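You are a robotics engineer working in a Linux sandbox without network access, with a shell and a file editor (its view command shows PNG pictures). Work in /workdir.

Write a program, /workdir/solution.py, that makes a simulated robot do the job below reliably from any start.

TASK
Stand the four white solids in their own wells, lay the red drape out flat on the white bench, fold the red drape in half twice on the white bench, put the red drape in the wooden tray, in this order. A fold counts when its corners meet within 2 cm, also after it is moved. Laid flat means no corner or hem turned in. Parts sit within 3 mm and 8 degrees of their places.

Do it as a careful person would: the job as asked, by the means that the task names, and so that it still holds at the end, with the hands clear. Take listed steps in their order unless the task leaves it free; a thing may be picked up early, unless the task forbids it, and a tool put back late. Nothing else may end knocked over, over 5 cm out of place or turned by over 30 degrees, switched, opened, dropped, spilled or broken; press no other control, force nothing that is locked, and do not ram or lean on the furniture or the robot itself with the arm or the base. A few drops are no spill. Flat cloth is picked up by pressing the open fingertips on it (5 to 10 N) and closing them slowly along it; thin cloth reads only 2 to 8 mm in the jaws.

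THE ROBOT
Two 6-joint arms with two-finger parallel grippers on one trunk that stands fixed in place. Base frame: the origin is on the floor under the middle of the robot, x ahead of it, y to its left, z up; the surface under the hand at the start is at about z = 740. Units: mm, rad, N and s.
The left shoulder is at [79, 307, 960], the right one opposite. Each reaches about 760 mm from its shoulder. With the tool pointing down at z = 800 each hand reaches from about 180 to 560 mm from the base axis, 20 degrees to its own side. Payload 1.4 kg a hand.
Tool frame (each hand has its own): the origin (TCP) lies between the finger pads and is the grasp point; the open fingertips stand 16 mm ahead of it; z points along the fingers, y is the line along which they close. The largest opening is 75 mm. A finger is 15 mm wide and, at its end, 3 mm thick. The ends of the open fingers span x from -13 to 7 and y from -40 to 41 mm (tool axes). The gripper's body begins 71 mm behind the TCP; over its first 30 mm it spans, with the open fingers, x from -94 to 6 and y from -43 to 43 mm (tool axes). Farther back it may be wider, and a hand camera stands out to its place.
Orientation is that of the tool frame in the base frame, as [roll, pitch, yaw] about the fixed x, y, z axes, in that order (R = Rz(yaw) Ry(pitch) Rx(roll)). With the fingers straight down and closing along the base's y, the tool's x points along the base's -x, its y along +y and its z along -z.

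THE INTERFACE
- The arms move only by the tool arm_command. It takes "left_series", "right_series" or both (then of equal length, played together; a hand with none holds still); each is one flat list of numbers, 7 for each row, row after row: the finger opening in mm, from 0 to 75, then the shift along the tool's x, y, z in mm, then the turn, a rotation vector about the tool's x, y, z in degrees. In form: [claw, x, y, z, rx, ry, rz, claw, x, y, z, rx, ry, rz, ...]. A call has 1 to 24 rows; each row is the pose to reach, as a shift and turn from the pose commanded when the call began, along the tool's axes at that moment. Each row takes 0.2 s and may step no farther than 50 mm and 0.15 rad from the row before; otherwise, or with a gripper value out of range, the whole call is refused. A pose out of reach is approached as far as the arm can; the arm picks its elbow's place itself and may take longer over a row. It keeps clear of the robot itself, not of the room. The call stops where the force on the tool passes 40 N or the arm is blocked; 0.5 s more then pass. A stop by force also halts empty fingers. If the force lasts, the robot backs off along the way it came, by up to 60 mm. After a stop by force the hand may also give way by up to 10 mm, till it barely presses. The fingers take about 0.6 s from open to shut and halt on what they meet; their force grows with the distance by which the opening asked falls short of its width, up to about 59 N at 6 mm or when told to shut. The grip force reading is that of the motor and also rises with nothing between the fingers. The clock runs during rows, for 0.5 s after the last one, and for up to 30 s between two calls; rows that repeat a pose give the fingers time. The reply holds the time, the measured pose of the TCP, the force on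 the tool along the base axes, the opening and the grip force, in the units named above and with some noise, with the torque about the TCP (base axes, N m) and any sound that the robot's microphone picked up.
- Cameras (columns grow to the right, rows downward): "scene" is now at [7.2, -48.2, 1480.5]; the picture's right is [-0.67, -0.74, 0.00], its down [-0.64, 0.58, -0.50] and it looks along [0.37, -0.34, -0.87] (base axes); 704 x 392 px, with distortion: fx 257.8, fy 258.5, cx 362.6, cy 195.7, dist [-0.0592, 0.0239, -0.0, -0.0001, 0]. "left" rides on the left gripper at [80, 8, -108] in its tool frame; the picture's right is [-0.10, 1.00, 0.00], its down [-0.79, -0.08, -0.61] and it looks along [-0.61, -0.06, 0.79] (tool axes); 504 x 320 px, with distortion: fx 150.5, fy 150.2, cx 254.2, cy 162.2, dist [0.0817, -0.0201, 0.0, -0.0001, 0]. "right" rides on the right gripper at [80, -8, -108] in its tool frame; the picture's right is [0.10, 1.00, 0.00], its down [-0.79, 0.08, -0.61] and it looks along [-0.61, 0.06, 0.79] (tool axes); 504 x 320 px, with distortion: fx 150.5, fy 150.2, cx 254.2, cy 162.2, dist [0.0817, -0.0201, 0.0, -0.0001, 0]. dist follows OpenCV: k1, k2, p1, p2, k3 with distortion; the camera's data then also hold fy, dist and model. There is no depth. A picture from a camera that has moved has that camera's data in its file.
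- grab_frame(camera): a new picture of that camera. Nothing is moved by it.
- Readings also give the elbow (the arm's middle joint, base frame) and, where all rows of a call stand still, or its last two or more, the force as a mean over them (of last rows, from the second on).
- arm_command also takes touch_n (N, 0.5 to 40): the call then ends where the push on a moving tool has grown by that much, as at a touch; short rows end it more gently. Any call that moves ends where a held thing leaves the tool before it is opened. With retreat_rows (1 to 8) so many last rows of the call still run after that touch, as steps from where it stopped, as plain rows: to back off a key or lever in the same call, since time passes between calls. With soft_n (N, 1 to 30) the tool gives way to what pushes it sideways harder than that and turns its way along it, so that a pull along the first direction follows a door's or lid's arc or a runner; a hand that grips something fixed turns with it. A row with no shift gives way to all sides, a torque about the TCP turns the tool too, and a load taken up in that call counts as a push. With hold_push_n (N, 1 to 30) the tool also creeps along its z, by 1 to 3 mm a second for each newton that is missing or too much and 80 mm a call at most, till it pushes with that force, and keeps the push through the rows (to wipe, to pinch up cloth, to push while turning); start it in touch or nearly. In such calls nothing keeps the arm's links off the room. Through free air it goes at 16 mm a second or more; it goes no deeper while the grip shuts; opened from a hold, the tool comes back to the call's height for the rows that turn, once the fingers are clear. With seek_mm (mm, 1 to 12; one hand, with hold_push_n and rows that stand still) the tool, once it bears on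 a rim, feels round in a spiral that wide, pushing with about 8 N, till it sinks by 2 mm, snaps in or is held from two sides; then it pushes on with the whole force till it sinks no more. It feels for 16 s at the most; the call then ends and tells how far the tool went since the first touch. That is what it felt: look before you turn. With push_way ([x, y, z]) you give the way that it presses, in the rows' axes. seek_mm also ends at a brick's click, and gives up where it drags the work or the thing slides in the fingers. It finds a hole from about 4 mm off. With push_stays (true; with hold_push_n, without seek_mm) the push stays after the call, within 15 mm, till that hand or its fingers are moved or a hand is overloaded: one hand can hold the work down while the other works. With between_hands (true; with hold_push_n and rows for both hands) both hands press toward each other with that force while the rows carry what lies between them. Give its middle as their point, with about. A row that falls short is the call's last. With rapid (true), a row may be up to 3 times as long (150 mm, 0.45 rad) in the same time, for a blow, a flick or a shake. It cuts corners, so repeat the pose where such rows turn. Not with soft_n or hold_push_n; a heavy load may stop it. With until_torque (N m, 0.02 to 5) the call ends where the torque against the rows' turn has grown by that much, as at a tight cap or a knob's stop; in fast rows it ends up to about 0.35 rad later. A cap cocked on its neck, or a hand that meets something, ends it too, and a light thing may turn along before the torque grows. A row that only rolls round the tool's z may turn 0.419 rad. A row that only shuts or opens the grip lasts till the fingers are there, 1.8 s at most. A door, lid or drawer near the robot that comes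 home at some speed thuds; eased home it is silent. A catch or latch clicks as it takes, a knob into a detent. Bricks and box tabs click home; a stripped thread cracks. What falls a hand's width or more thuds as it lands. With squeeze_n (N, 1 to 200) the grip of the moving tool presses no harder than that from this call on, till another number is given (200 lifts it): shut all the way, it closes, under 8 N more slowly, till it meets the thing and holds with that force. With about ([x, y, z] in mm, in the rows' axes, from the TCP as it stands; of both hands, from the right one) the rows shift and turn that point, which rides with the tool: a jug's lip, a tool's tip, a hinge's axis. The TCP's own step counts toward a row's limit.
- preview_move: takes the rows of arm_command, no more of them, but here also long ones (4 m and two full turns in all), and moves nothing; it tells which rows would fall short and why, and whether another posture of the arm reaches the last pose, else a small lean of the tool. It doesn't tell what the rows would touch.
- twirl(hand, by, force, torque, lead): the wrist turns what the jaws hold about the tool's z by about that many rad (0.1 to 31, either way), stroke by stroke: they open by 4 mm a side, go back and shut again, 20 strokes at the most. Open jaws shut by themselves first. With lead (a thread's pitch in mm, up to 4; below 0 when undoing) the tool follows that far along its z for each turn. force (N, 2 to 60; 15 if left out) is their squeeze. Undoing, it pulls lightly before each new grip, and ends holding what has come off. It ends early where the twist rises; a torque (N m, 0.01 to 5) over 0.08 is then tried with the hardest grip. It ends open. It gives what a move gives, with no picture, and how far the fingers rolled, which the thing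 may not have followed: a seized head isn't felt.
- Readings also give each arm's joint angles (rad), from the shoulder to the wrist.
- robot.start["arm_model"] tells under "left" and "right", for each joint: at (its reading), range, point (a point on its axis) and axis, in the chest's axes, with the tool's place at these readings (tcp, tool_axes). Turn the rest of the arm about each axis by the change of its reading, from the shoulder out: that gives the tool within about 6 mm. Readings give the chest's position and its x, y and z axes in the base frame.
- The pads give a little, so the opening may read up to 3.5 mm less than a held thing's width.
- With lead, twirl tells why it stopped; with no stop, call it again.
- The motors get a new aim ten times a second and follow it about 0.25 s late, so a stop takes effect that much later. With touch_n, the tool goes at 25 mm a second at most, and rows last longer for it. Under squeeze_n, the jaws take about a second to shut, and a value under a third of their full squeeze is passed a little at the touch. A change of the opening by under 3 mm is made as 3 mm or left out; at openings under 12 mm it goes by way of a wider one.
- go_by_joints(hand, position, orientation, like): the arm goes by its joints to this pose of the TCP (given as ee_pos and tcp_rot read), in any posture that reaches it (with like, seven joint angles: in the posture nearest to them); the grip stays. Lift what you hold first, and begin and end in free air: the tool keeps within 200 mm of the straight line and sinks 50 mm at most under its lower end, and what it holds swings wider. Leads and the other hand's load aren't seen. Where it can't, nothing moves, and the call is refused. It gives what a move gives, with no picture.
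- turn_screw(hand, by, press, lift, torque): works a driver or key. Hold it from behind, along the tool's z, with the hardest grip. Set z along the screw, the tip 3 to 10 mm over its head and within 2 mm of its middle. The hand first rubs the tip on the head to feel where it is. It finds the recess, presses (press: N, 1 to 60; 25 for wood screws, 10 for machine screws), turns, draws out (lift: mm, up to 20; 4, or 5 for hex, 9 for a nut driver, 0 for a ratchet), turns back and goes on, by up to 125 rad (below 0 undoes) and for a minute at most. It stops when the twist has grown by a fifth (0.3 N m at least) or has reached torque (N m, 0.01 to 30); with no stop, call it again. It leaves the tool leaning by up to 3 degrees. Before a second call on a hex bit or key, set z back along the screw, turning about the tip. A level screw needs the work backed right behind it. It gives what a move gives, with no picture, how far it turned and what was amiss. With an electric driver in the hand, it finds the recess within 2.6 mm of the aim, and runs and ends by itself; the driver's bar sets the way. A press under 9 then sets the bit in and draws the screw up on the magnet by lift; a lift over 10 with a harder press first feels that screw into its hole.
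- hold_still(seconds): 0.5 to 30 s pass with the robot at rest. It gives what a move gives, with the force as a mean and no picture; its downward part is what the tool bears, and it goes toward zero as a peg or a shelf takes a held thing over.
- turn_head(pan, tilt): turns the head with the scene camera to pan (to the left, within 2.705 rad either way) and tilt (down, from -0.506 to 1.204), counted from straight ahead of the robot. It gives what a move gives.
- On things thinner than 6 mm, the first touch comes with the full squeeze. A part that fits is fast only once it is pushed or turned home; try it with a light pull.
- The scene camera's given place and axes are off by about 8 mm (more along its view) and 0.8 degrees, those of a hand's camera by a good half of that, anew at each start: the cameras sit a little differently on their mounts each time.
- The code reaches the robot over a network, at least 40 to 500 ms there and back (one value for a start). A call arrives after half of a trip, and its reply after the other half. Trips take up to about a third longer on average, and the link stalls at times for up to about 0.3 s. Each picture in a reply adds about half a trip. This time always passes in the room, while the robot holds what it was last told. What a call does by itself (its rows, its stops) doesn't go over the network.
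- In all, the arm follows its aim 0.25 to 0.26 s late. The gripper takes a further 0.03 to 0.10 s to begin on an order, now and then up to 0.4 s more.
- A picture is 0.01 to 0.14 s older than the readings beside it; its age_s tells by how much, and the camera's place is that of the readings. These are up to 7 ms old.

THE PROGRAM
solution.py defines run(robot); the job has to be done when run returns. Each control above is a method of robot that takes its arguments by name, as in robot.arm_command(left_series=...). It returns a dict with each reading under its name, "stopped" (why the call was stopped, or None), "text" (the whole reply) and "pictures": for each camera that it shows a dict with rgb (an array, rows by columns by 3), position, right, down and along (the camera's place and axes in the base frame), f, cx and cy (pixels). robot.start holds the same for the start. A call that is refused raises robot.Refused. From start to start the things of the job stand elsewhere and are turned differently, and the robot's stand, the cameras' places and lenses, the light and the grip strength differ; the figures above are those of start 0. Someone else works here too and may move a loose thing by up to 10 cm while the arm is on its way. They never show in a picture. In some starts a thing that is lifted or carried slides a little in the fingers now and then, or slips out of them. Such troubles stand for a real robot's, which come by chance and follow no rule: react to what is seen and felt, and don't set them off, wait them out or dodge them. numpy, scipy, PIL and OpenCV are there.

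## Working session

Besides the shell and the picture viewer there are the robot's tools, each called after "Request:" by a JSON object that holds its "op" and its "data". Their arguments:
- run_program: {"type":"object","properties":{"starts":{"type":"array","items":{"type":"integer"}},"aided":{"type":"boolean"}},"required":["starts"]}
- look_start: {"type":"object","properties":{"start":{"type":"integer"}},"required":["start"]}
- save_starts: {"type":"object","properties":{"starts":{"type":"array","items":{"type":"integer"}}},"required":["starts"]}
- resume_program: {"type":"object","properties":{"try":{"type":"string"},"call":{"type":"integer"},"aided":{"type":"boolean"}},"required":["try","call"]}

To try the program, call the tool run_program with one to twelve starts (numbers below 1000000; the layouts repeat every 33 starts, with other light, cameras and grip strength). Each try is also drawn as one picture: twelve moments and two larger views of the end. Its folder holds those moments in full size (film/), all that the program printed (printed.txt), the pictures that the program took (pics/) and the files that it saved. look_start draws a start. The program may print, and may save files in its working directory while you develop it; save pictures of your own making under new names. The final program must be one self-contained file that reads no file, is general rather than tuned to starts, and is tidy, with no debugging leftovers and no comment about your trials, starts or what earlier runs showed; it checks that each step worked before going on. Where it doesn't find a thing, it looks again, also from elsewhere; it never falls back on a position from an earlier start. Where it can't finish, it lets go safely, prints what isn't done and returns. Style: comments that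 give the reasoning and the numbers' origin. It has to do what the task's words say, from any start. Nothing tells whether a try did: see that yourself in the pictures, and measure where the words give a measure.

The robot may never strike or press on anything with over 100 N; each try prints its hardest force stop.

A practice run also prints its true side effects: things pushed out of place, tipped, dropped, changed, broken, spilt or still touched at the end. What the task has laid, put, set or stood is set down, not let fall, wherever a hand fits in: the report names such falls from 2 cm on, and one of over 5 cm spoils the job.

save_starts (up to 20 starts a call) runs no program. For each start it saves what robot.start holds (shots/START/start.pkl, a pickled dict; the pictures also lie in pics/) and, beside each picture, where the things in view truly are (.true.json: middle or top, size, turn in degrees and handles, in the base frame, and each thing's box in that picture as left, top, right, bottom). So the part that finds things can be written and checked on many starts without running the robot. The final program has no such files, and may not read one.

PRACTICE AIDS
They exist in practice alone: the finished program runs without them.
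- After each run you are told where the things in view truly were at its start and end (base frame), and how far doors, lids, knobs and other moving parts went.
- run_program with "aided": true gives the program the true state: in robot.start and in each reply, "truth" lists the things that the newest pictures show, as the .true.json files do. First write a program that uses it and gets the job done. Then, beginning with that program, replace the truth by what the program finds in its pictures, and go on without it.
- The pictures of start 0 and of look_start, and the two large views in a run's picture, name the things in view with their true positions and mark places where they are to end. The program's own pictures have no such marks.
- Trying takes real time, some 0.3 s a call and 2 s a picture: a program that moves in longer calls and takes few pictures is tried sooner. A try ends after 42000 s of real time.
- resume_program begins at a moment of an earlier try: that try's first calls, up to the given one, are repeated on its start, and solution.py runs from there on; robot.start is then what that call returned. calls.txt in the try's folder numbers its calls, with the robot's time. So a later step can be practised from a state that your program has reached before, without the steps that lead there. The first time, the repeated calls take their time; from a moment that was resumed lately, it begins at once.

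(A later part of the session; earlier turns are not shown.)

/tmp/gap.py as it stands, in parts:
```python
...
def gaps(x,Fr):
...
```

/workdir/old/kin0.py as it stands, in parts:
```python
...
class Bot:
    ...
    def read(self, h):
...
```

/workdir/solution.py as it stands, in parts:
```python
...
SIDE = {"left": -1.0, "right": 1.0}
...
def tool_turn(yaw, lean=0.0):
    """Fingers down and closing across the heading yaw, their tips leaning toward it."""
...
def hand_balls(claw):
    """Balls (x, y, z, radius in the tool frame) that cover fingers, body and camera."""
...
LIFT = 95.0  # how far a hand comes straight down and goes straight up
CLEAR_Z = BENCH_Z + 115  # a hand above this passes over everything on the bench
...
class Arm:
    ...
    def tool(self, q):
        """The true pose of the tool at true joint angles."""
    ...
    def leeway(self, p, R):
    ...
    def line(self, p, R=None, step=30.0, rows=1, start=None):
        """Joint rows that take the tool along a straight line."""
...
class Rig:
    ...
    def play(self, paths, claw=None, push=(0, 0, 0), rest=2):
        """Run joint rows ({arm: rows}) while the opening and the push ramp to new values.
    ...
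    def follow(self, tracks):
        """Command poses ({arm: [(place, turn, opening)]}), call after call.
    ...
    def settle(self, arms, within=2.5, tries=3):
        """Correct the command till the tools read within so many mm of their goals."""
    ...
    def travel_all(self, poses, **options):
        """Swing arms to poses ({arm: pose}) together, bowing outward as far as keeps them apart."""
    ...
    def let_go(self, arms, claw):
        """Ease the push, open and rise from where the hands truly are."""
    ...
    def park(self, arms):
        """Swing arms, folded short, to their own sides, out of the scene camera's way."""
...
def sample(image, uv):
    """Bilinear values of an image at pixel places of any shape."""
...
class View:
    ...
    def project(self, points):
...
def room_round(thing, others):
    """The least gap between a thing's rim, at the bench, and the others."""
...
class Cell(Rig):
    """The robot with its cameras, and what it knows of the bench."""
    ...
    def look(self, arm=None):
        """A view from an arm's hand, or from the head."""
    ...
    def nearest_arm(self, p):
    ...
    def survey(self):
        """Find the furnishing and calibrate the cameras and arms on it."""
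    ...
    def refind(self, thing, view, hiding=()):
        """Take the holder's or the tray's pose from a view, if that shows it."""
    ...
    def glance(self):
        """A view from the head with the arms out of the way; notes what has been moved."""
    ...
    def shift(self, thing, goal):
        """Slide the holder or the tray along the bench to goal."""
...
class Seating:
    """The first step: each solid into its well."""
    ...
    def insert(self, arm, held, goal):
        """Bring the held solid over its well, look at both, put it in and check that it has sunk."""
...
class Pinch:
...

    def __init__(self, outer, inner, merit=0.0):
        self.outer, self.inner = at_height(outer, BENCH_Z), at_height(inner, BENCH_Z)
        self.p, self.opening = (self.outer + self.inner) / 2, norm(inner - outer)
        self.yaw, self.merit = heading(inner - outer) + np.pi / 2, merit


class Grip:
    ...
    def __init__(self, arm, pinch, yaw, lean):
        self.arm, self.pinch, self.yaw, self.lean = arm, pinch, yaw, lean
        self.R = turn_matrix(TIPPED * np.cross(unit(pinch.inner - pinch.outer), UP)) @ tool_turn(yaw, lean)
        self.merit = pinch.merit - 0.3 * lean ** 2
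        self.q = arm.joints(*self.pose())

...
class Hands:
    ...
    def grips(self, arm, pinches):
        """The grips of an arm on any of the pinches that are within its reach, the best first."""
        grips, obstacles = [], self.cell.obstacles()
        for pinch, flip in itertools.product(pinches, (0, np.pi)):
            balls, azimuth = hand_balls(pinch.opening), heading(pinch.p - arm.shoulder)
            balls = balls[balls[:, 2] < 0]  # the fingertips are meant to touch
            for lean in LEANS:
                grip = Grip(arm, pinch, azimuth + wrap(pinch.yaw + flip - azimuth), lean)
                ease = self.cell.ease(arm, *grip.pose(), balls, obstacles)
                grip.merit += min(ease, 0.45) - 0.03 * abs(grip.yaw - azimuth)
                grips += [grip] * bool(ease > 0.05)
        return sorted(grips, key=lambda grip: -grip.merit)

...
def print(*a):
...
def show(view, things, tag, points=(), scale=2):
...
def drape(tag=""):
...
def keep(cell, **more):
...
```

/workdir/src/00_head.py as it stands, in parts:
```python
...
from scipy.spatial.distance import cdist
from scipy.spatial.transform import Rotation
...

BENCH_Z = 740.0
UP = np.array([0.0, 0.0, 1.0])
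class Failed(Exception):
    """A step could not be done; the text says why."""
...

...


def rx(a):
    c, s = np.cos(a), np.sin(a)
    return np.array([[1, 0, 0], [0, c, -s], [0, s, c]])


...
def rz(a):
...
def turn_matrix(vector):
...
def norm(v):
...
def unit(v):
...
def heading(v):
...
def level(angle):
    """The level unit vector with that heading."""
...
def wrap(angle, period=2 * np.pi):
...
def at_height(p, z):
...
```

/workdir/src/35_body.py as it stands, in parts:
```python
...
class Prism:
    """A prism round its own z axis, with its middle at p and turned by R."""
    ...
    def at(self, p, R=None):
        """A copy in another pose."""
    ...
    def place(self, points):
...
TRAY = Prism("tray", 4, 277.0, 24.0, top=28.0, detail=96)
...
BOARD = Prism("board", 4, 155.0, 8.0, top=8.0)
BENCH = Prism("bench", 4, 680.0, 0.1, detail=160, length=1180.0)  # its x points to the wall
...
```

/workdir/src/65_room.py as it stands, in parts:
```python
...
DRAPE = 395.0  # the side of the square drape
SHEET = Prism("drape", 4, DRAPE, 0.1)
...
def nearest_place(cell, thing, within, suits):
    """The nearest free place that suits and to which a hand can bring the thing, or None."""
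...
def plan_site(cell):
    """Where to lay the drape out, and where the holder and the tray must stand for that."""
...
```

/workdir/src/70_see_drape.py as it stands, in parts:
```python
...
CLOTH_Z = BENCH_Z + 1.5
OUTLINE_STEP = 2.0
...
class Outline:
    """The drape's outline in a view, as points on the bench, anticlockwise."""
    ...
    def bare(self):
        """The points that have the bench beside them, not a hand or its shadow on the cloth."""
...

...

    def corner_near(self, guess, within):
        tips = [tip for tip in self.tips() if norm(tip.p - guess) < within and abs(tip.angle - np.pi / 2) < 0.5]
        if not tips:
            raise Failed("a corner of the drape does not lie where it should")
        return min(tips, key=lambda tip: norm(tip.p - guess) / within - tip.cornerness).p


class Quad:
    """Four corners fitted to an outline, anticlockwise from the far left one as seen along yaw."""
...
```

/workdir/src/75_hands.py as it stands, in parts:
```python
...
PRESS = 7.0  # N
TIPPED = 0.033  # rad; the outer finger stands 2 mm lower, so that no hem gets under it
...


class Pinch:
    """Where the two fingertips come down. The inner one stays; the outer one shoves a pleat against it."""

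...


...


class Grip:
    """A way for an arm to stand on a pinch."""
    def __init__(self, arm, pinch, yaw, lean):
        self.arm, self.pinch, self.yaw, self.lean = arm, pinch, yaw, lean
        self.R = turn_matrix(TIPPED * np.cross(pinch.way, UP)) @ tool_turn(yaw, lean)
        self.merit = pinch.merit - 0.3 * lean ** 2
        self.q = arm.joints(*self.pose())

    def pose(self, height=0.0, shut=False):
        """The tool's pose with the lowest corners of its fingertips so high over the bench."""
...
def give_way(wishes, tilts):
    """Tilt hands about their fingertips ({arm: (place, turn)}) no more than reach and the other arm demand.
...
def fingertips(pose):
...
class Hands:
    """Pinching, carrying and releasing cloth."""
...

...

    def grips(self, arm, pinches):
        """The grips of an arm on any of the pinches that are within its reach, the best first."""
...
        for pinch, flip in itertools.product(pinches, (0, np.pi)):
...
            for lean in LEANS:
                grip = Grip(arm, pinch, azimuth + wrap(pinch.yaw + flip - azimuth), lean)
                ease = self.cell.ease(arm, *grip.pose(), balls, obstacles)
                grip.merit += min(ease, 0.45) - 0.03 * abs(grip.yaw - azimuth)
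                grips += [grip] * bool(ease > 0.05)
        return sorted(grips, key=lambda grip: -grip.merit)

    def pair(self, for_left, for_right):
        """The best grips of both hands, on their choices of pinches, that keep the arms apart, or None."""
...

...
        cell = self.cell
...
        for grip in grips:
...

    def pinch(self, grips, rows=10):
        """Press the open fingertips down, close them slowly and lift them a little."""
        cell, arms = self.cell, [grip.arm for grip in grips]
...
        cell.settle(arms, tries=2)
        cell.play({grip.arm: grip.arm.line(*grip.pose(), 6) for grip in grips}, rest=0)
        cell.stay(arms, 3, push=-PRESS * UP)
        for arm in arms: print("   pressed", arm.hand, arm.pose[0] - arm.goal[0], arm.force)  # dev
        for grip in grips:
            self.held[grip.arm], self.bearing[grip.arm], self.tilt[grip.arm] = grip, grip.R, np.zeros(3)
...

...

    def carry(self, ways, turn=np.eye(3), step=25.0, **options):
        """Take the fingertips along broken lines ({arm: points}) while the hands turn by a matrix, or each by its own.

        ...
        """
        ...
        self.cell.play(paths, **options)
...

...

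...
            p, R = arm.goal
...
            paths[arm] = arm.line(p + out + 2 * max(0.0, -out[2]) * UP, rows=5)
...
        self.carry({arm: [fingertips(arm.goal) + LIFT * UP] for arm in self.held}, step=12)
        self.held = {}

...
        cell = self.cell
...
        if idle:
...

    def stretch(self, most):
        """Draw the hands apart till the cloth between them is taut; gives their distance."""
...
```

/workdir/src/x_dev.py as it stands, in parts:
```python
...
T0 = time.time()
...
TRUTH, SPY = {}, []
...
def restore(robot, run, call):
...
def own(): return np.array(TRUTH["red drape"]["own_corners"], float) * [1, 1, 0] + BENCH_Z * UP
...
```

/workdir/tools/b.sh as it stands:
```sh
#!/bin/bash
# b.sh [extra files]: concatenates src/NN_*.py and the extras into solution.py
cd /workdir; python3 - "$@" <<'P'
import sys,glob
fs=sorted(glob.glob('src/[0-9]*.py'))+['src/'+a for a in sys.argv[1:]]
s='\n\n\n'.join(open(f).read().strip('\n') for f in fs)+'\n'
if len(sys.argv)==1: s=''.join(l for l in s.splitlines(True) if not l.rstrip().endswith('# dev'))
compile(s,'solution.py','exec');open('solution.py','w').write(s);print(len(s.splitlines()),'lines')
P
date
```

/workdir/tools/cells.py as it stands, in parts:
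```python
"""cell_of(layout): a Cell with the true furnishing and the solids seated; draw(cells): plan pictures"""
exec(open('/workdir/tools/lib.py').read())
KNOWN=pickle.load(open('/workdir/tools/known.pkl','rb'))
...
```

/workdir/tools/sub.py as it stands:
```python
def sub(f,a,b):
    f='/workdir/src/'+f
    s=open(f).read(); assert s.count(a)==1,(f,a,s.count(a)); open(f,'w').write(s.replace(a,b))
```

```bash
cd /workdir && python3 - <<'E'
import sys; sys.path.insert(0,'/workdir/tools')
from sub import sub
sub('75_hands.py','''TIPPED = 0.033  # rad; the outer finger stands 2 mm lower, so that no hem gets under it
''','''TIPPED = 0.033  # rad; the outer finger stands 2 mm lower, so that no hem gets under it
SPAN = 58.0  # the opening: one finger on the cloth, the other on the bench beside it
EMPTY = 0.6  # shut fingers read 0 mm, with one layer between them 1.4 mm or more
''')
sub('75_hands.py','''    def __init__(self, outer, inner, merit=0.0):
        self.outer, self.inner = at_height(outer, BENCH_Z), at_height(inner, BENCH_Z)
        self.p, self.opening = (self.outer + self.inner) / 2, norm(inner - outer)
        self.yaw, self.merit = heading(inner - outer) + np.pi / 2, merit
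''','''    def __init__(self, inner, way, merit=0.0):
        self.inner, self.way, self.merit = at_height(inner, BENCH_Z), way, merit
        self.p, self.outer = self.inner - SPAN / 2 * way, self.inner - SPAN * way
        self.yaw = heading(way) + np.pi / 2


def tip_pinches(point, hems, across, bite=20.0):
    """Ways to pinch a tip of the cloth; it hangs best from fingers that close across the lifted edge."""
    middle = unit(hems[0] + hems[1])
    # From here on the cloth is wide enough for a fingertip that is a few millimetres off.
    base = point + min(14 / norm(np.cross(middle, hems[0])), 30) * middle
    ways = [rz(skew) @ middle for skew in np.radians(np.arange(-45, 46, 15))]
    return [Pinch(base + bite * way, way, 0.2 * way @ across) for way in ways]
''')
sub('75_hands.py','np.cross(unit(pinch.inner - pinch.outer), UP)','np.cross(pinch.way, UP)')
sub('75_hands.py','''        grips, obstacles = [], self.cell.obstacles()
        for pinch, flip in itertools.product(pinches, (0, np.pi)):
            balls, azimuth = hand_balls(pinch.opening), heading(pinch.p - arm.shoulder)
            balls = balls[balls[:, 2] < 0]  # the fingertips are meant to touch
''','''        grips, obstacles, balls = [], self.obstacles(), hand_balls(SPAN)
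        balls = balls[balls[:, 2] < 0]  # the fingertips are meant to touch the bench
        pinches = [pinch for pinch in pinches if min(
            thing.gap(np.linspace(pinch.outer, pinch.inner, 4) + 6 * UP).min() for thing in obstacles) > 9]
        for pinch, flip in itertools.product(pinches, (0, np.pi)):
            azimuth = heading(pinch.p - arm.shoulder)
''')
sub('75_hands.py','''    def grips(self, arm, pinches):''','''    def obstacles(self):
        """What the hands must keep clear of; of the tray, only its walls."""
        tray = self.cell.tray
        walls = [TRAY_WALL.at(tray.place(136 * level(side)), tray.R @ rz(side)) for side in np.arange(4) * np.pi / 2]
        return walls + [thing for thing in self.cell.obstacles(but=SHEET) if thing is not tray]

    def grips(self, arm, pinches):''')
s=open('/workdir/src/75_hands.py').read()
a=s.index('    def approach'); b=s.index('        cell.play({grip.arm: grip.arm.line(*grip.pose(), 6)')
s=s[:a]+'''    def approach(self, grips, outline):
        """Bring the hands over their pinches, and see that the drape still lies as in outline."""
        cell = self.cell
        cell.travel_all({grip.arm: grip.pose(LIFT) for grip in grips}, claw=SPAN, rest=0)
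        cell.play({grip.arm: grip.arm.line(*grip.pose(40), 20) for grip in grips})
        for grip in grips:
            share = outline.agreement(cell.look(grip.arm), grip.pinch.p)
            print("   agreement %.2f" % share, grip.arm.hand, grip.pinch.inner[:2], np.degrees([grip.yaw, grip.lean]).round(), "%.2f" % grip.merit)  # dev
            if share < 0.7:
                raise Moved("the drape no longer lies where it was seen")

    def pinch(self, grips, rows=10):
        """Press the open fingertips down, close them slowly and lift them a little."""
        cell, arms = self.cell, [grip.arm for grip in grips]
        cell.play({grip.arm: grip.arm.line(*grip.pose(25), 20, rows=3) for grip in grips}, claw=SPAN)
        cell.settle(arms, tries=2)
'''+s[b:]
a=s.index('    def release'); b=s.index('    def stretch')
s=s[:a].rstrip('\n')+'''
        if any(arm.claw == 0 and arm.width < EMPTY for arm in ways):
            raise Failed("the drape has slipped from the fingers")

    def release(self, opening=48.0):
        """Open while the inner fingers stay where they are, so that the pleats spring out flat; then rise."""
        paths = {}
        for arm, grip in self.held.items():
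            p, R = arm.goal
            out = -opening / 2 * R @ grip.R.T @ grip.pinch.way
            paths[arm] = arm.line(p + out + 2 * max(0.0, -out[2]) * UP, rows=5)
        self.cell.play(paths, claw=opening)
        self.carry({arm: [fingertips(arm.goal) + LIFT * UP] for arm in self.held}, step=12)
        self.held = {}

    def give_up(self, site):
        """After a mishap: lower what is still held onto the site, and get the hands clear."""
        cell = self.cell
        self.held = {arm: grip for arm, grip in self.held.items() if arm.claw == 0 and arm.width > EMPTY}
        idle = [arm for arm in cell.arms if arm not in self.held]
        if idle:
            cell.let_go(idle, SPAN)
            cell.park(idle)
        if self.held:
            tips = {arm: fingertips(arm.goal) for arm in self.held}
            middle = np.mean(list(tips.values()), 0)
            # Cloth that hangs is brought over the site first; cloth that lies is left there.
            way = (site.p - middle) * [1, 1, 0] * (middle[2] > CLEAR_Z)
            self.carry({arm: [tip + way, at_height(tip + way, BENCH_Z + 25)] for arm, tip in tips.items()}, step=20)
            self.release()

'''+s[b:]
open('/workdir/src/75_hands.py','w').write(s)
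sub('00_head.py','''def rx(a):''','''class Moved(Failed):
    """A thing is not where it was seen, or was not gripped; nothing is spoilt yet."""


def rx(a):''')
sub('35_body.py','''BOARD = Prism(''','''TRAY_WALL = Prism("wall", 4, 5.0, 24.0, length=277.0)
BOARD = Prism(''')
sub('70_see_drape.py','''    def corner_near(''','''    def agreement(self, view, place):
        """How well another view agrees on the cloth round a place: its overlap over the union."""
        spots = at_height(place, CLOTH_Z) + np.mgrid[-90:91:6, -90:91:6, 0:1].reshape(3, -1).T
        (was, seen), (is_red, free) = (sample(np.dstack([v.red, v.open]), v.project(spots)).T for v in (self.view, view))
        return ((was & is_red & seen & free).sum() + 1) / (((was | is_red) & seen & free).sum() + 1)

    def corner_near(''')
E
cat >> src/65_room.py <<'E'


def clear_site(cell, site):
    """The site if it is still free, else a new one, with the holder and the tray shifted off it."""
    if site and room_round(site, [cell.holder, cell.tray]) > 5:
        return site
    site, goals = plan_site(cell)
    for thing, goal in goals.items():
        cell.shift(thing, goal)
    return site
E
cat > src/80_spread.py <<'E'
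# ------------------------------------------------------- spreading the drape

HANG = DRAPE - 28  # how much of the drape hangs from the fingertips


def is_flat(quad):
    """A corner or hem that is turned in takes 30 mm or more, since the cloth is springy."""
    return (quad.outline.area > 0.955 * DRAPE ** 2 and quad.lengths.min() > DRAPE - 18
            and quad.blunt.max() < 8 and quad.waves.max() < 10)


class Spreading:
    """The second step: from a heap to a flat square.

    Two tips of the outline are lifted, pulled apart and drawn over the bench.
    That brings out more of the true corners each time, till two neighbours are held.
    """

    def __init__(self, hands):
        self.cell, self.hands, self.site = hands.cell, hands, None
        self.last_held = []  # where the hands let go

    def run(self):
        cell, hands = self.cell, self.hands
        for _ in range(16):
            cell.glance()
            self.site = clear_site(cell, self.site)
            outline = Outline(cell.glance())
            drape("spread"); keep(cell, site=(self.site.p, self.site.R)); show(outline.view, [], "spread", [outline.points])  # dev
            if is_flat(Quad(outline, self.site.yaw)):
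                return
            try:
                grips, turn = self.choose(outline)
                self.take(grips, outline)
                self.lay(turn) if len(grips) == 2 else self.trail(*grips)
            except Failed as trouble:
                print(f"Taking the drape anew: {trouble}.")
                hands.give_up(self.site)
        raise Failed("the drape would not lie flat")

    def pairs(self, outline):
        """Pairs of tips, anticlockwise, by how likely they are to be the ends of one hem."""
        pairs = []
        for a, b in itertools.permutations(outline.tips(), 2):
            span, way = norm(b.p - a.p), unit(b.p - a.p)
            edge = outline.run(a.index, (b.index - a.index) % len(outline.points) * OUTLINE_STEP)
            bulge = np.cross(edge - a.p, way)[:, 2]
            straight = 1 / (1 + (bulge.max() / 20) ** 2 + (bulge.min() / 40) ** 2)
            merit = (a.cornerness + 0.2) * (b.cornerness + 0.2) * straight * min(span / DRAPE, 2 - span / DRAPE) ** 2
            # The same grips would only give the same shape again.
            if self.last_held and cdist([a.p, b.p], self.last_held).min(1).max() < 70:
                merit *= 0.1 + 0.5 * a.cornerness * b.cornerness
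            if span > 170 and len(edge) < 0.55 * len(outline.points):
                pairs.append((merit * self.cell.chance.uniform(0.7, 1), a, b))
        return sorted(pairs, key=first, reverse=True)

    def choose(self, outline):
        """Grips for both hands and the turn that lines them up with the site; failing that, one grip."""
        for merit, a, b in self.pairs(outline)[:12]:
            across = np.cross(UP, unit(b.p - a.p))
            ways = [(wrap(self.site.yaw + np.pi / 2 - heading(left.p - right.p)), left, right)
                    for left, right in ((a, b), (b, a))]
            for turn, *tips in sorted(ways, key=lambda way: abs(way[0])):
                grips = abs(turn) < 1.9 and self.hands.pair(*(tip_pinches(tip.p, tip.hems, across) for tip in tips))
                if abs(turn) < 1.9: print("  pair %.3f" % merit, [(t.p[:2].round().tolist(), round(float(t.cornerness), 2), is_corner(t.p)) for t in tips], bool(grips))  # dev
                if grips:
                    return grips, turn
        for tip in sorted(outline.tips(), key=lambda tip: self.cell.chance.uniform(0, 0.5) - tip.cornerness):
            grips = self.hands.grips(self.cell.nearest_arm(tip.p), tip_pinches(tip.p, tip.hems, np.zeros(3)))
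            if grips:
                return grips[:1], 0.0
        raise Failed("no part of the drape is within reach")

    def take(self, grips, outline):
        """Pinch; a hand that gets nothing tries again farther in, as a raised tip looks farther out than it is."""
        hands = self.hands
        hands.approach(grips, outline)
        hands.pinch(grips)
        for grip in grips:
            if grip.arm.width < EMPTY:
                deeper = Pinch(grip.pinch.inner + 15 * grip.pinch.way, grip.pinch.way)
                hands.pinch([Grip(grip.arm, deeper, grip.yaw, grip.lean)])

    def lay(self, turn):
        """Lift the drape clear, pull it taut and draw it outward over the bench."""
        cell, hands = self.cell, self.hands
        span = norm(fingertips(cell.left.pose) - fingertips(cell.right.pose))
        hands.carry({arm: [fingertips(arm.goal) + 120 * UP] for arm in cell.arms}, rest=0)
        hands.carry(hands.abreast(self.site, span, (0, HANG + 45)), rz(turn), step=35)
        span = hands.stretch(560)
        start, end = -235, HANG - DRAPE / 2
        hands.carry(hands.abreast(self.site, span, (start, HANG + 20)), rest=4)
        span = min(span, DRAPE)
        hands.carry(hands.abreast(self.site, span, (start + 60, HANG - 20), (end - 10, 35), (end, 8)), step=20)
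        self.last_held = [fingertips(arm.goal) for arm in cell.arms]
        hands.release(self.site.R[:, 0])

    def trail(self, grip):
        """With one hand, string the drape out across the site, where both hands get at it."""
        side, self.last_held = -SIDE[grip.arm.hand], []
        way = self.site.place(np.array([[0, -60 * side, HANG], [0, 170 * side, 20]]))
        self.hands.carry({grip.arm: [fingertips(grip.arm.goal) + 200 * UP, *way]}, step=20)
        self.hands.release(side * self.site.R[:, 1])
E
cat > src/85_fold.py <<'E'
# --------------------------------------------------------- folding the drape

EDGE_BITE = 34.0  # from a straight edge to the inner finger
HALF = 184.0      # the length of a folded side: half the drape, less what the springy fold takes up


def fold_lengths(outline, corners, inward):
    """How far the fold lies from each of two corners that are to be covered."""
    along = corners[1] - corners[0]
    points = outline.bare() - corners[0]
    shares, depths = points @ along / (along @ along), points @ inward
    on_fold = (abs(shares - 0.5) < 0.42) & (abs(depths - HALF - 10) < 40)
    if on_fold.sum() < 30:
        raise Failed("the fold is not to be seen")
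    slope, start = siegelslopes(depths[on_fold], shares[on_fold])
    return np.array([start, start + slope])


class Folding:
    """The third step: two folds."""

    def __init__(self, hands, site):
        self.cell, self.hands, self.site = hands.cell, hands, site

    def quad(self):
        return Quad(Outline(self.cell.glance()), self.site.yaw)

    def take_hem(self, quad):
        """Pinch both ends of the far hem, or else of the near one; gives how far in from its ends."""
        for *ends, side in ((0, 3, 3), (1, 2, 1)):
            corners, inward = quad.corners[ends], -quad.out[side]
            along = unit(corners[::-1] - corners)
            grips = self.hands.pair(*(tip_pinches(p, (hem, inward), inward) for p, hem in zip(corners, along)))
            if grips:
                self.hands.take(grips, quad.outline)
                return np.array([[(grip.pinch.inner - p) @ hem, (grip.pinch.inner - p) @ inward]
                                 for grip, p, hem in zip(grips, corners, along)])
        raise Failed("neither the far hem nor the near one is within reach")

    def first(self):
        """Hang the drape from one hem, lay its lower half toward the robot and its upper half back over that.

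        Merely turned over, the held hem would stay curled back; this way it is drawn out flat.
        """
        cell, hands = self.cell, self.hands
        insets = self.take_hem(self.quad())
        print("   insets", insets.tolist()); drape("got"); tips(cell)  # dev
        between = fingertips(cell.left.goal) - fingertips(cell.right.goal)
        turn = rz(wrap(self.site.yaw + np.pi / 2 - heading(between)))
        hands.carry(hands.abreast(self.site, norm(between), (0, 200), (20, HANG + 30)), turn, step=20)
        span = hands.stretch(DRAPE + 10)
        hands.carry(hands.abreast(self.site, span, (115, HANG + 20)), step=20, rest=6)
        # A little more than half is laid, so that the head sees past the hands.
        hands.carry(hands.abreast(self.site, span, (70, HANG - 15), (-150, HANG - 245)), step=16)
        outline = Outline(cell.look())
        show(outline.view, [], "mid"); drape("mid")  # dev
        lower = np.array([outline.corner_near(self.site.place(np.array([85, side * DRAPE / 2, 0])), 80)
                          for side in (1, -1)])
        hem = self.site.at(at_height(lower.mean(0), BENCH_Z), rz(heading(lower[0] - lower[1]) - np.pi / 2))
        # Pinching pushes some 9 mm of the cloth in under the inner finger.
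        depths, aside = insets[:, 1] - 9, (insets[1, 0] - insets[0, 0]) / 2

        def ways(*stations):
            return {arm: [hem.place(np.array([-depth - short, aside + side * span / 2, z])) for short, z in stations]
                    for arm, depth, side in zip(cell.arms, depths, (1, -1))}

        hands.carry(ways((150, 160), (35, 55), (16, 18)), hem.R @ self.site.R.T, step=16)
        cell.settle(cell.arms)
        o = Outline(cell.look()); show(o.view, [], "over"); print("FOLD1 lower", lower[:, :2].tolist(), "span %.1f" % span, "lengths", fold_lengths(o, lower, -hem.R[:, 0])); drape("over"); tips(cell)  # dev
        hands.carry(ways((0, 14)), step=5)
        o = Outline(cell.look()); print("FOLD1 end", fold_lengths(o, lower, -hem.R[:, 0])); drape("end"); tips(cell)  # dev
        hands.release(hem.R[:, 0])
        quad = self.quad()
        show(quad.outline.view, [], "once"); drape("once"); gaps(1, hem.R); keep(cell, site=(self.site.p, self.site.R))  # dev
        if abs(quad.lengths - [HALF, DRAPE, HALF, DRAPE]).max() > 30:
            raise Failed("the corners of the first fold do not meet")

    def turn_over_plans(self, quad):
        """Ways to turn one half over, each with its merit, grip, side, and how far the drape is drawn aside first."""
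        hands, balls = self.hands, hand_balls(SPAN)
        for (side, corner), arm in itertools.product(((0, 0), (2, 3)), self.cell.arms):
            inward = -quad.out[side]
            # Gripped a little off the middle, toward the corners that count, both ends of the edge follow.
            edge = quad.middles[side] + 10 * unit(quad.corners[corner] - quad.middles[side])
            for grip in hands.grips(arm, [Pinch(edge + EDGE_BITE * inward, inward)])[:1]:
                for draw in (0, 30, 60, 90, 120):
                    end = edge + (DRAPE - EDGE_BITE - draw) * inward + 22 * UP
                    tilt, joints, lack = give_way({arm: (end, self.forward_tilt(inward) @ grip.R)}, np.zeros(3))
                    p, R = arm.tool(joints[arm.hand])
                    gap = min((thing.gap(p + balls[:, :3] @ R.T) - balls[:, 3]).min() for thing in hands.obstacles())
                    if gap > 15 and lack < 0.05:
                        yield grip.merit - norm(tilt) - draw / 600, grip, side, draw
                        break

    @staticmethod
    def forward_tilt(inward):
        """With the hand 50 degrees ahead of its fingertips, the held edge springs forward when let go."""
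        return turn_matrix(np.radians(50) * np.cross(UP, inward))

    def second(self):
        """Turn one half over onto the other with one hand; hung up, the two layers would fan out."""
        cell, hands, quad = self.cell, self.hands, self.quad()
        plans = list(self.turn_over_plans(quad))
        print("   plans", [("%.2f" % m, g.arm.hand, s, d) for m, g, s, d in plans])  # dev
        if not plans:
            raise Failed("neither hand can make the second fold")
        _, grip, side, draw = max(plans, key=first)
        arm, inward = grip.arm, grip.pinch.way
        held, lower = (quad.corners[[0, 1]], quad.corners[[3, 2]])[::1 if side == 0 else -1]
        inset = (grip.pinch.inner - held[0]) @ unit(held[1] - held[0])
        hands.take([grip], quad.outline)
        drape("got2"); tips(cell)  # dev
        if draw:
            hands.carry({arm: [grip.pinch.inner - x * inward + 60 * UP for x in (0, draw)]}, step=16)
            outline = Outline(cell.look())
            lower = np.array([outline.corner_near(p - (draw + 10) * inward, 45) for p in lower])
        along = unit(lower[1] - lower[0])
        onward = unit(inward - inward @ along * along)
        end = at_height(lower[0] + inset * along - (EDGE_BITE - 14) * onward, BENCH_Z)

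        def ways(*stations):
            return {arm: [end - short * onward + z * UP for short, z in stations]}

        turn = rz(wrap(heading(onward) - heading(inward))) @ self.forward_tilt(inward)
        hands.carry(ways((305, 60), (205, 150), (140, 150)), turn, step=16)
        show(cell.look(), [], "top"); drape("top")  # dev
        hands.carry(ways((45, 75), (16, 28)), step=12)
        cell.settle([arm])
        o = Outline(cell.look()); show(o.view, [], "over2"); print("FOLD2 lower", lower[:, :2].tolist(), "lengths", fold_lengths(o, lower, -onward)); drape("over2"); tips(cell)  # dev
        hands.carry(ways((0, 22)), step=5)
        o = Outline(cell.look()); print("FOLD2 end", fold_lengths(o, lower, -onward)); drape("end2"); tips(cell)  # dev
        hands.release(onward)
        quad = self.quad()
        show(quad.outline.view, [], "twice"); drape("twice"); gaps(2, np.array([onward, -along, UP]).T); keep(cell, site=(self.site.p, self.site.R))  # dev
        if abs(quad.lengths - 200).max() > 30:
            raise Failed("the corners of the second fold do not meet")
        return -onward
E
cat > src/88_stow.py <<'E'
# --------------------------------------------------------- stowing the drape

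OVER_RIM = 65.0  # held so high, the drooping ends of the packet's edge clear the tray's 28 mm rim


class Stowing:
    """The last step: the packet is drawn over the tray's rim by a folded edge; hung up, it would collapse."""

    def __init__(self, hands, spine):
        self.cell, self.hands, self.spine = hands.cell, hands, spine

    def way(self, grip, tray):
        """The best way for a grip into the tray: its cost, the fingertips' points and the turn."""
        ways, start, out = [], grip.pinch.inner, -grip.pinch.way
        for axis in (level(tray.yaw + k * np.pi / 2) for k in range(4)):
            end, turn = at_height(tray.p + 72 * axis, BENCH_Z), wrap(heading(axis) - heading(out))
            # The packet trails the hand, so the way bends early and ends along the tray's axis.
            bend = end - 0.55 * norm(end - start) * axis
            points = [(1 - t) ** 2 * start + 2 * t * (1 - t) * bend + t ** 2 * end for t in np.linspace(0, 1, 13)]
            strain = max(0.15 - grip.arm.leeway(points[i] + 30 * UP, rz(turn * i / 12) @ tool_turn(grip.yaw, lean))
                         for i, lean in ((9, 0.0), (12, 0.0)))
            ways.append((abs(turn) + norm(bend - start) / 100 - 0.0045 * norm(end - start) + 10 * max(0, strain),
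                         points, turn))
        return min(ways, key=first)

    def run(self):
        cell, hands = self.cell, self.hands
        for _ in range(4):
            view = cell.glance()
            quad = Quad(Outline(view), heading(self.spine))
            beyond = abs((quad.corners - cell.tray.p) @ cell.tray.R)[:, :2].max()
            show(view, [cell.tray], "stow"); drape("stow"); gaps(3, rz(heading(-self.spine))); print("   beyond %.0f" % beyond); keep(cell)  # dev
            if beyond < 132:
                return
            grips = [grip for side in range(4) for arm in cell.arms for grip in hands.grips(
                arm, [Pinch(quad.middles[side] - EDGE_BITE * quad.out[side], -quad.out[side], 0.3 * (side == 3))])[:1]]

            def best(tray):
                return min(((self.way(grip, tray)[0] - grip.merit, grip) for grip in grips), key=first)

            def suits(tray):
                return sample(view.open, view.project(tray.place(0.9 * tray.corners))).all() and best(tray)[0] < 0.8

            goal = grips and nearest_place(cell, cell.tray, 330, suits)
            if not goal:
                raise Failed("no hand can draw the drape into the tray")
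            if goal is not cell.tray and beyond > 200:
                cell.shift(cell.tray, goal)
            cost, grip = best(cell.tray)
            hands.take([grip], quad.outline)
            cell.refind(cell.tray, cell.look())
            _, points, turn = self.way(grip, cell.tray)
            print("   stow %.2f" % cost, grip.arm.hand, "turn %.0f" % np.degrees(turn), "by spine %.1f" % (-grip.pinch.way @ self.spine))  # dev
            heights = [min(OVER_RIM, 18 + norm(p - points[-1])) for p in points]
            hands.carry({grip.arm: [p + z * UP for p, z in zip(points, heights)]}, rz(turn), step=14)
            cell.settle([grip.arm])
            hands.release(-rz(turn) @ grip.pinch.way, 42)
            self.spine = rz(turn) @ self.spine
        raise Failed("the drape would not lie within the tray")
E
python3 - <<'E'
import sys; sys.path.insert(0,'/workdir/tools')
from sub import sub
sub('75_hands.py','''    def release(self, opening=48.0):
        """Open while the inner fingers stay where they are, so that the pleats spring out flat; then rise."""
        paths = {}
        for arm, grip in self.held.items():
            p, R = arm.goal
            out = -opening / 2 * R @ grip.R.T @ grip.pinch.way
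''','''    def abreast(self, frame, span, *stations):
        """Ways for both hands, span apart, through stations (x, z) of a frame."""
        return {arm: [frame.place(np.array([x, side * span / 2, z])) for x, z in stations]
                for arm, side in zip(self.cell.arms, (1, -1))}

    def release(self, onward, opening=50.0):
        """Open while the fingers over the cloth stay where they are, so that the pleats spring onward; then rise."""
        paths, middle = {}, np.mean([arm.goal[0] for arm in self.held], 0)
        for arm in self.held:
            p, R = arm.goal
            out = opening / 2 * R[:, 1] * np.sign(R[:, 1] @ (onward + 0.5 * unit(p - middle)))
''')
sub('75_hands.py','''            self.release()
''','''            self.release(site.R[:, 0])
''')
sub('75_hands.py','''    def carry(self''','''    def take(self, grips, outline):
        self.approach(grips, outline)
        self.pinch(grips)
        if any(grip.arm.width < EMPTY for grip in grips):
            raise Moved("the fingers got no cloth")

    def carry(self''')
sub('00_head.py','from scipy.spatial.transform import Rotation\n','from scipy.spatial.transform import Rotation\nfrom scipy.stats import siegelslopes\n')
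E
grep -n "release" -A12 runs/043_start13/solution.py | sed -n 1,14p; grep -A1 "DRAPE over\|DRAPE up" runs/043_start13/log.txt
```

```text
1866:    def release(self):
1867-        """Open while the inner fingers stay where they are, so that the pleats spring out flat; then rise."""
1868-        paths = {}
1869-        for arm, grip in self.held.items():
1870-            p, R = arm.goal
1871-            out = R @ grip.R.T @ (grip.pinch.p - grip.pinch.inner)
1872-            paths[arm] = arm.line(p + out + 2 * max(0.0, -out[2]) * UP, rows=5)
1873-        self.cell.play(paths, claw={arm: grip.pinch.opening for arm, grip in self.held.items()})
1874-        self.carry({arm: [fingertips(arm.goal) + LIFT * UP] for arm in self.held}, step=12)
1875-        self.held = {}
1876-
1877-    def stretch(self, most):
1878-        """Draw the hands apart till the cloth between them is taut; gives their distance."""
--
DRAPE over [[476, 318, 747], [489, 324, 741], [478, 254, 764], [477, 279, 778]] open 0.25 top 783.0 call 208 real 63
     tips [405.6 291.8 763.4] 4.4
DRAPE up [[481, 318, 747], [489, 324, 741], [493, 309, 764], [482, 312, 750]] open 0.26 top 764.0 call 211 real 78
     tips [404.7 271.5 881.2] 57.5
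```

```bash
cd /workdir && python3 - <<'E'
import sys; sys.path.insert(0,'/workdir/tools')
from sub import sub
sub('75_hands.py','''    def release(self, onward, opening=50.0):
        """Open while the fingers over the cloth stay where they are, so that the pleats spring onward; then rise."""''','''    def release(self, toward, opening=50.0):
        """Open toward one side only, so that the finger that bears on the cloth doesn't drag it; then rise."""''')
sub('75_hands.py','(onward + 0.5','(toward + 0.5')
sub('85_fold.py','hands.release(onward)','hands.release(UP, SPAN)')
E
cat > src/90_job.py <<'E'
# -------------------------------------------------------------------- the job

class Job:
    """The steps in their order, each begun again when it goes wrong."""

    def __init__(self, robot):
        self.cell = Cell(robot)
        self.hands = Hands(self.cell)
        self.spreading = Spreading(self.hands)
        self.done = 0

    def persist(self, step):
        """Run a step, and again as long as it fails before it has disturbed the drape."""
        for _ in range(3):
            try:
                return step()
            except Moved as trouble:
                print(f"Looking again: {trouble}.")
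                self.hands.give_up(self.spreading.site)
        raise Failed("the drape could not be gripped")

    def drape(self):
        for _ in range(2):
            self.done = 1
            self.spreading.run()
            try:
                self.done, folding = 2, Folding(self.hands, self.spreading.site)
                self.persist(folding.first)
                stowing = Stowing(self.hands, self.persist(folding.second))
                self.done = 3
                self.persist(stowing.run)
                self.done = 4
                return
            except Failed as trouble:
                print(f"Laying the drape out again: {trouble}.")
                self.hands.give_up(self.spreading.site)
        raise Failed("the drape did not come out right in any attempt")

    def tidy(self):
        """Slide the tray and the holder back to where they stood."""
        cell = self.cell
        for thing in (cell.tray, cell.holder):
            if thing.name in cell.homes:
                cell.glance()
                if norm(thing.p - cell.homes[thing.name].p) > 30:
                    cell.shift(thing, cell.homes[thing.name])

    def run(self):
        self.cell.survey()
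        Seating(self.cell).run()
        print("SEATED call", SPY[0].calls, "real %.0f" % (time.time() - T0)); keep(self.cell)  # dev
        self.drape()
        self.tidy()
E
cat >> src/x_dev.py <<'E'
def tips(cell): print("     tips", *[fingertips(a.pose) for a in cell.arms if a.claw == 0], [a.width for a in cell.arms if a.claw == 0])
def is_corner(p): return "red drape" in TRUTH and "".join(str(i) for i, d in enumerate(norm(own() - p)) if d < 25)
def gaps(n, R):
    """Where the corners lie from the lowest one, in axes R (x toward the free hems)."""
    if "red drape" not in TRUTH: return
    o = np.array(TRUTH["red drape"]["own_corners"], float) @ R
    if n == 1:
        o = o[np.argsort(-o[:, 1])]; pairs = [p[np.argsort(p[:, 2])] for p in (o[:2], o[2:])]
        print("GAPS1", *[(p[1] - p[0]).round() for p in pairs], "worst %.0f" % max(norm(p[1] - p[0]) for p in pairs))
    else:
        o = o[np.argsort(o[:, 2])]; print("GAPS%d" % n, *(o[1:] - o[0]).round(), "worst %.0f xy %.0f" % (cdist(o, o).max(), cdist(o[:, :2], o[:, :2]).max()))
E
cat > src/x_run.py <<'E'


def main(robot):
    job = Job(robot)
    try: job.run()
    finally: print("DONE", job.done, "calls", robot.calls)
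E
cp src/x_run.py src/x_full.py; tools/b.sh x_dev.py x_full.py; python3 -m pyflakes solution.py 2>&1 | head
cat > src/x_run.py <<'E'


def main(robot):
    c, more = restore(robot, "026_start13", 150)
    job = Job.__new__(Job); job.cell = c; job.hands = Hands(c); job.spreading = Spreading(job.hands); job.spreading.site = SHEET.at(*more["site"])
    try: job.drape(); job.tidy()
    finally: print("DONE", job.done, "calls", robot.calls)
E
tools/b.sh x_dev.py x_run.py
```

```text
2541 lines
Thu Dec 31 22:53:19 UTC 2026
python3.13: No module named pyflakes
2542 lines
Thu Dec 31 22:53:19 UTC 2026
```

Request:
{"op": "resume_program", "data": {"try": "026_start13", "call": 150, "aided": true}}

```text
start 13: the program ran to its end; ended at 640 s after 155 calls; force stops 0; side effects: drape tray was pushed out of place; drape is still touched; picture: runs/049_start13/film.png
truly, at the start (base frame, mm): wooden holder middle [520.0, 469.0, 752.0], turned -16.0 degrees; white cube middle [220.0, 420.0, 770.0], turned -90.0 degrees; white cylinder middle [300.0, 421.0, 783.0], turned -90.0 degrees; white six-sided prism middle [321.0, 556.0, 776.0], turned -94.0 degrees; white ball middle [219.0, 504.0, 774.0], turned -90.0 degrees; red drape middle [450.0, 168.0, 758.0], its own corners [[489.0, 214.0, 741.0], [359.0, 281.0, 741.0], [456.0, 122.0, 743.0], [552.0, 99.0, 741.0]], 24% lying open; drape tray top [337.0, -213.0, 745.0], turned -81.0 degrees; parts board middle [259.0, 462.0, 747.0], turned -90.0 degrees; wooden tray middle [337.0, -213.0, 754.0], turned -81.0 degrees
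truly, at the end (base frame, mm): wooden holder middle [520.0, 469.0, 752.0], turned -16.0 degrees; white cube middle [220.0, 420.0, 770.0], turned -90.0 degrees; white cylinder middle [300.0, 421.0, 783.0], turned -90.0 degrees; white six-sided prism middle [321.0, 556.0, 776.0], turned -94.0 degrees; white ball middle [219.0, 504.0, 774.0], turned -90.0 degrees; red drape middle [187.0, 82.0, 1046.0], its own corners [[207.0, 143.0, 836.0], [178.0, 347.0, 1110.0], [178.0, -7.0, 962.0], [222.0, -91.0, 1048.0]], 16% lying open; white bench top [496.0, 140.0, 740.0], turned 90.0 degrees; drape tray top [339.0, -268.0, 745.0], turned -81.0 degrees; parts board middle [259.0, 462.0, 747.0], turned -90.0 degrees
```

```bash
cd /workdir && d=$(ls -d runs/* | tail -1); echo $d; grep -v "refind\|pressed\|shut " $d/log.txt | cut -c1-200 | head -80
```

```text
runs/049_start13
DRAPE spread [[607, 311, 742], [227, 316, 742], [213, -78, 741], [602, -80, 744]] open 0.99 top 750.0 call 152 real 608
   quad [410.3 118.3] len [382.1 396.8 389.7 390.7] blunt [1.6 2.3 4.5 1.2] waves [1.5 3.9 2.3 2.8] area 0.980
   quad [410.4 118.3] len [382.2 396.4 389.5 390.4] blunt [1.6 1.9 4.2 1.2] waves [1.7 3.9 2.4 2.8] area 0.980
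   agreement 0.94 left [573.4 291. ] [120. -10.] 0.55
   agreement 0.83 right [573.8 -47.3] [45. 25.] 0.52
   widths [1.7, 1.7] call 165
   insets [[23.999999999999993, 31.32050807568881], [28.14213562373095, 28.142135623731033]]
DRAPE got [[576, 283, 773], [228, 312, 742], [217, -81, 741], [586, -54, 753]] open 0.95 top 773.0 call 165 real 634
     tips [573.2 288.8 756.8] [576.6 -53.2 757.8] [1.7, 1.7]
   lack 0.00 [  0. -23.   2.  -1. -16.  -7.] 0.2 s
   lack 0.00 [  0. -24.   3.  -1. -15.  -6.] 0.0 s
   lack 0.00 [  1. -24.   3.  -0. -14.  -1.] 0.0 s
   stretch 386 363
   lack 0.00 [ -0. -25.   2.  10. -20.  -0.] 0.1 s
DRAPE mid [[270, 296, 882], [498, 299, 741], [482, -90, 741], [277, -58, 859]] open 0.62 top 882.0 call 173 real 685
FOLD1 lower [[495.039261466681, 301.5762497334024], [454.5398090367686, -61.44412372030979]] span 362.6 lengths [182.7 182.7]
DRAPE over [[460, 299, 777], [519, 301, 741], [461, -86, 741], [429, -55, 753]] open 0.53 top 777.0 call 178 real 706
     tips [456.3 305.2 759.1] [420.3 -54.1 756.3] [1.7, 1.7]
FOLD1 end [167.5 188.1]
DRAPE end [[475, 299, 771], [522, 301, 741], [460, -86, 741], [449, -54, 752]] open 0.51 top 771.0 call 180 real 714
     tips [471.3 304.4 752.6] [439.9 -53.5 754.9] [1.7, 1.7]
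   quad [395.2 127.1] len [192.5 400.3 190.8 403.4] blunt [9.5 1.  3.5 3.4] waves [5.2 3.9 0.6 2.6] area 0.501
DRAPE once [[495, 309, 756], [523, 301, 741], [460, -86, 741], [457, -68, 742]] open 0.52 top 757.0 call 185 real 723
GAPS1 [-29.   5.  15.] [-5. 18.  1.] worst 33
   quad [395.2 127. ] len [192.7 400.2 190.8 403.2] blunt [9.3 0.8 3.6 3.2] waves [5.3 3.9 0.5 2.4] area 0.501
   plans [('-0.00', 'left', 0, 0), ('0.43', 'left', 2, 0), ('-1.05', 'right', 2, 0)]
   agreement 0.97 left [379.  -39.3] [-9.  5.] 0.43
   widths [2] call 197
DRAPE got2 [[493, 299, 751], [520, 290, 741], [437, -91, 746], [427, -69, 742]] open 0.48 top 774.0 call 197 real 746
     tips [380.3 -39.7 755.2] [2]
DRAPE top [[493, 299, 751], [520, 291, 741], [485, 192, 862], [475, 174, 856]] open 0.28 top 906.0 call 199 real 760
FOLD2 lower [[521.9067879861308, 312.33408026846035], [330.97359610528315, 338.5836209051491]] lengths [204.6 191.8]
DRAPE over2 [[494, 300, 748], [521, 291, 741], [508, 289, 743], [494, 262, 753]] open 0.25 top 795.0 call 202 real 776
     tips [432.8 290.1 767.7] [2]
FOLD2 end [198.2 186. ]
DRAPE end2 [[496, 302, 748], [522, 292, 741], [512, 302, 741], [498, 277, 752]] open 0.25 top 793.0 call 204 real 783
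     tips [434.4 304.6 763.3] [2]
   quad [411.8 223.4] len [196.  163.  205.7 190. ] blunt [5.2 0.9 5.3 1. ] waves [26.7  0.7  2.4  3.8] area 0.245
DRAPE twice [[497, 302, 744], [522, 292, 741], [521, 300, 741], [500, 283, 744]] open 0.25 top 780.0 call 208 real 797
GAPS2 [ 8. -2.  0.] [  7. -26.   3.] [-12. -21.   3.] worst 27 xy 27
Laying the drape out again: the corners of the second fold do not meet.
DRAPE spread [[497, 302, 744], [522, 292, 741], [521, 300, 741], [500, 283, 744]] open 0.25 top 780.0 call 213 real 800
   quad [411.8 223.4] len [195.9 163.2 205.7 189.8] blunt [4.8 0.6 5.1 1. ] waves [26.4  0.8  2.3  3.6] area 0.245
  pair 0.070 [([328, 334], 0.25, ''), ([300, 159], 0.61, '')] True
   agreement 0.94 left [357.7 307. ] [ 63. -10.] 0.60
   agreement 0.69 right [334.8 164.4] [77. 25.] 0.58
Taking the drape anew: the drape no longer lies where it was seen.
DRAPE spread [[497, 302, 744], [522, 292, 741], [521, 300, 741], [500, 283, 744]] open 0.25 top 780.0 call 225 real 821
   quad [411.9 223.1] len [195.9 164.2 205.8 189.8] blunt [5.1 0.9 5.1 1.1] waves [26.3  0.7  1.8  3.7] area 0.245
  pair 0.078 [([328, 334], 0.25, ''), ([299, 158], 0.69, '')] True
   agreement 0.93 left [354.9 302.7] [ 49. -10.] 0.59
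   agreement 0.70 right [334.8 163.5] [77. 20.] 0.61
Taking the drape anew: the drape no longer lies where it was seen.
DRAPE spread [[497, 302, 744], [522, 292, 741], [521, 300, 741], [500, 283, 744]] open 0.25 top 780.0 call 237 real 842
   quad [412.  223.1] len [195.8 164.9 206.4 190.1] blunt [5.3 0.8 5.8 1.3] waves [26.1  0.8  1.6  3.7] area 0.245
  pair 0.064 [([328, 334], 0.24, ''), ([299, 158], 0.6, '')] True
   agreement 0.93 left [357.8 307.1] [ 64. -10.] 0.60
   agreement 0.65 right [334.4 163.3] [77. 25.] 0.58
Taking the drape anew: the drape no longer lies where it was seen.
DRAPE spread [[497, 302, 744], [522, 292, 741], [521, 300, 741], [500, 283, 744]] open 0.25 top 780.0 call 249 real 859
   quad [411.9 223. ] len [195.8 164.7 206.5 190. ] blunt [5.1 0.7 5.3 1.3] waves [26.2  0.8  1.9  3.5] area 0.245
  pair 0.063 [([328, 334], 0.23, ''), ([299, 158], 0.62, '')] True
   agreement 0.91 left [354.8 302.7] [ 48. -10.] 0.59
   agreement 0.72 right [334.4 163.4] [77. 20.] 0.61
   widths [2.7, 1.7] call 260
   lack 0.00 [-2.  0. -0.  2. -0.  0.] 0.0 s
   lack 0.00 [ -9. -32.   4.  22. -18.  -1.] 0.2 s
   lack 0.00 [ -9. -32.   4.  21. -17.  -1.] 0.0 s
   lack 0.00 [ -9. -33.   4.  20. -16.  -1.] 0.0 s
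   stretch 187 169
   lack 0.01 [ -8. -47.   4.   9.  -6.  -0.] 0.2 s
   lack 0.00 [-0. -6.  1.  6. -9. -1.] 0.4 s
   lack 0.00 [ -1. -12.   2.   8. -14.  -1.] 0.1 s
DRAPE spread [[460, 243, 741], [378, 165, 741], [398, 84, 741], [385, 39, 747]] open 0.29 top 779.0 call 273 real 987
   quad [492.1  74.6] len [222.  168.5 170.2 198.4] blunt [10.   0.6  4.2  6. ] waves [82.6 11.6 13.8  6.7] area 0.295
  pair 0.042 [([378, 167], 0.79, '1'), ([410, -38], 0.01, '')] True
   agreement 0.95 left [413.2 157. ] [-83.  15.] 0.60
   agreement 0.80 right [441.  -19.9] [98. 15.] 0.60
   widths [1.7, 2.4] call 285
   lack 0.00 [ -6. -27.   2.  21. -21. -12.] 0.3 s
```

```bash
cd /workdir && d=runs/049_start13; grep "DRAPE spread\|Tak\|Error\|Stopped\|!\|  pair.*True" $d/log.txt | tail -14 | cut -c1-220; tail -4 $d/log.txt | cut -c1-300; python3 tools/dm.py 4 0.75 $d/dbg_1[7-9]*.jpg $d/dbg_20*.jpg $(ls $d/dbg_*spread.jpg | tail -6)
```

```text
DRAPE spread [[497, 302, 744], [522, 292, 741], [521, 300, 741], [500, 283, 744]] open 0.25 top 780.0 call 237 real 842
  pair 0.064 [([328, 334], 0.24, ''), ([299, 158], 0.6, '')] True
Taking the drape anew: the drape no longer lies where it was seen.
DRAPE spread [[497, 302, 744], [522, 292, 741], [521, 300, 741], [500, 283, 744]] open 0.25 top 780.0 call 249 real 859
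  pair 0.063 [([328, 334], 0.23, ''), ([299, 158], 0.62, '')] True
DRAPE spread [[460, 243, 741], [378, 165, 741], [398, 84, 741], [385, 39, 747]] open 0.29 top 779.0 call 273 real 987
  pair 0.042 [([378, 167], 0.79, '1'), ([410, -38], 0.01, '')] True
  ! left hand out of reach, approached as far as the arm can: row 10 (row 10: joint 4 at its end (1 is at the shoulder); short by 9.0 mm and 0.017 rad) [1.7, 2.4]
Taking the drape anew: left hand out of reach, approached as far as the arm can: row 10 (row 10: joint 4 at its end (1 is at the shoulder); short by 9.0 mm and 0.017 rad).
  ! left hand out of reach, approached as far as the arm can: row 2 (row 2: joint 4 at its end (1 is at the shoulder); short by 3.0 mm and 0.14 rad) [1.7, 2.4]
    raise Stopped(trouble)
<run_path>.Stopped: left hand out of reach, approached as far as the arm can: row 10 (row 10: joint 4 at its end (1 is at the shoulder); short by 9.0 mm and 0.017 rad)
    raise Stopped(trouble)
<run_path>.Stopped: left hand out of reach, approached as far as the arm can: row 2 (row 2: joint 4 at its end (1 is at the shoulder); short by 3.0 mm and 0.14 rad)
    raise Stopped(trouble)
<run_path>.Stopped: left hand out of reach, approached as far as the arm can: row 2 (row 2: joint 4 at its end (1 is at the shoulder); short by 3.0 mm and 0.14 rad)

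real 1101
```

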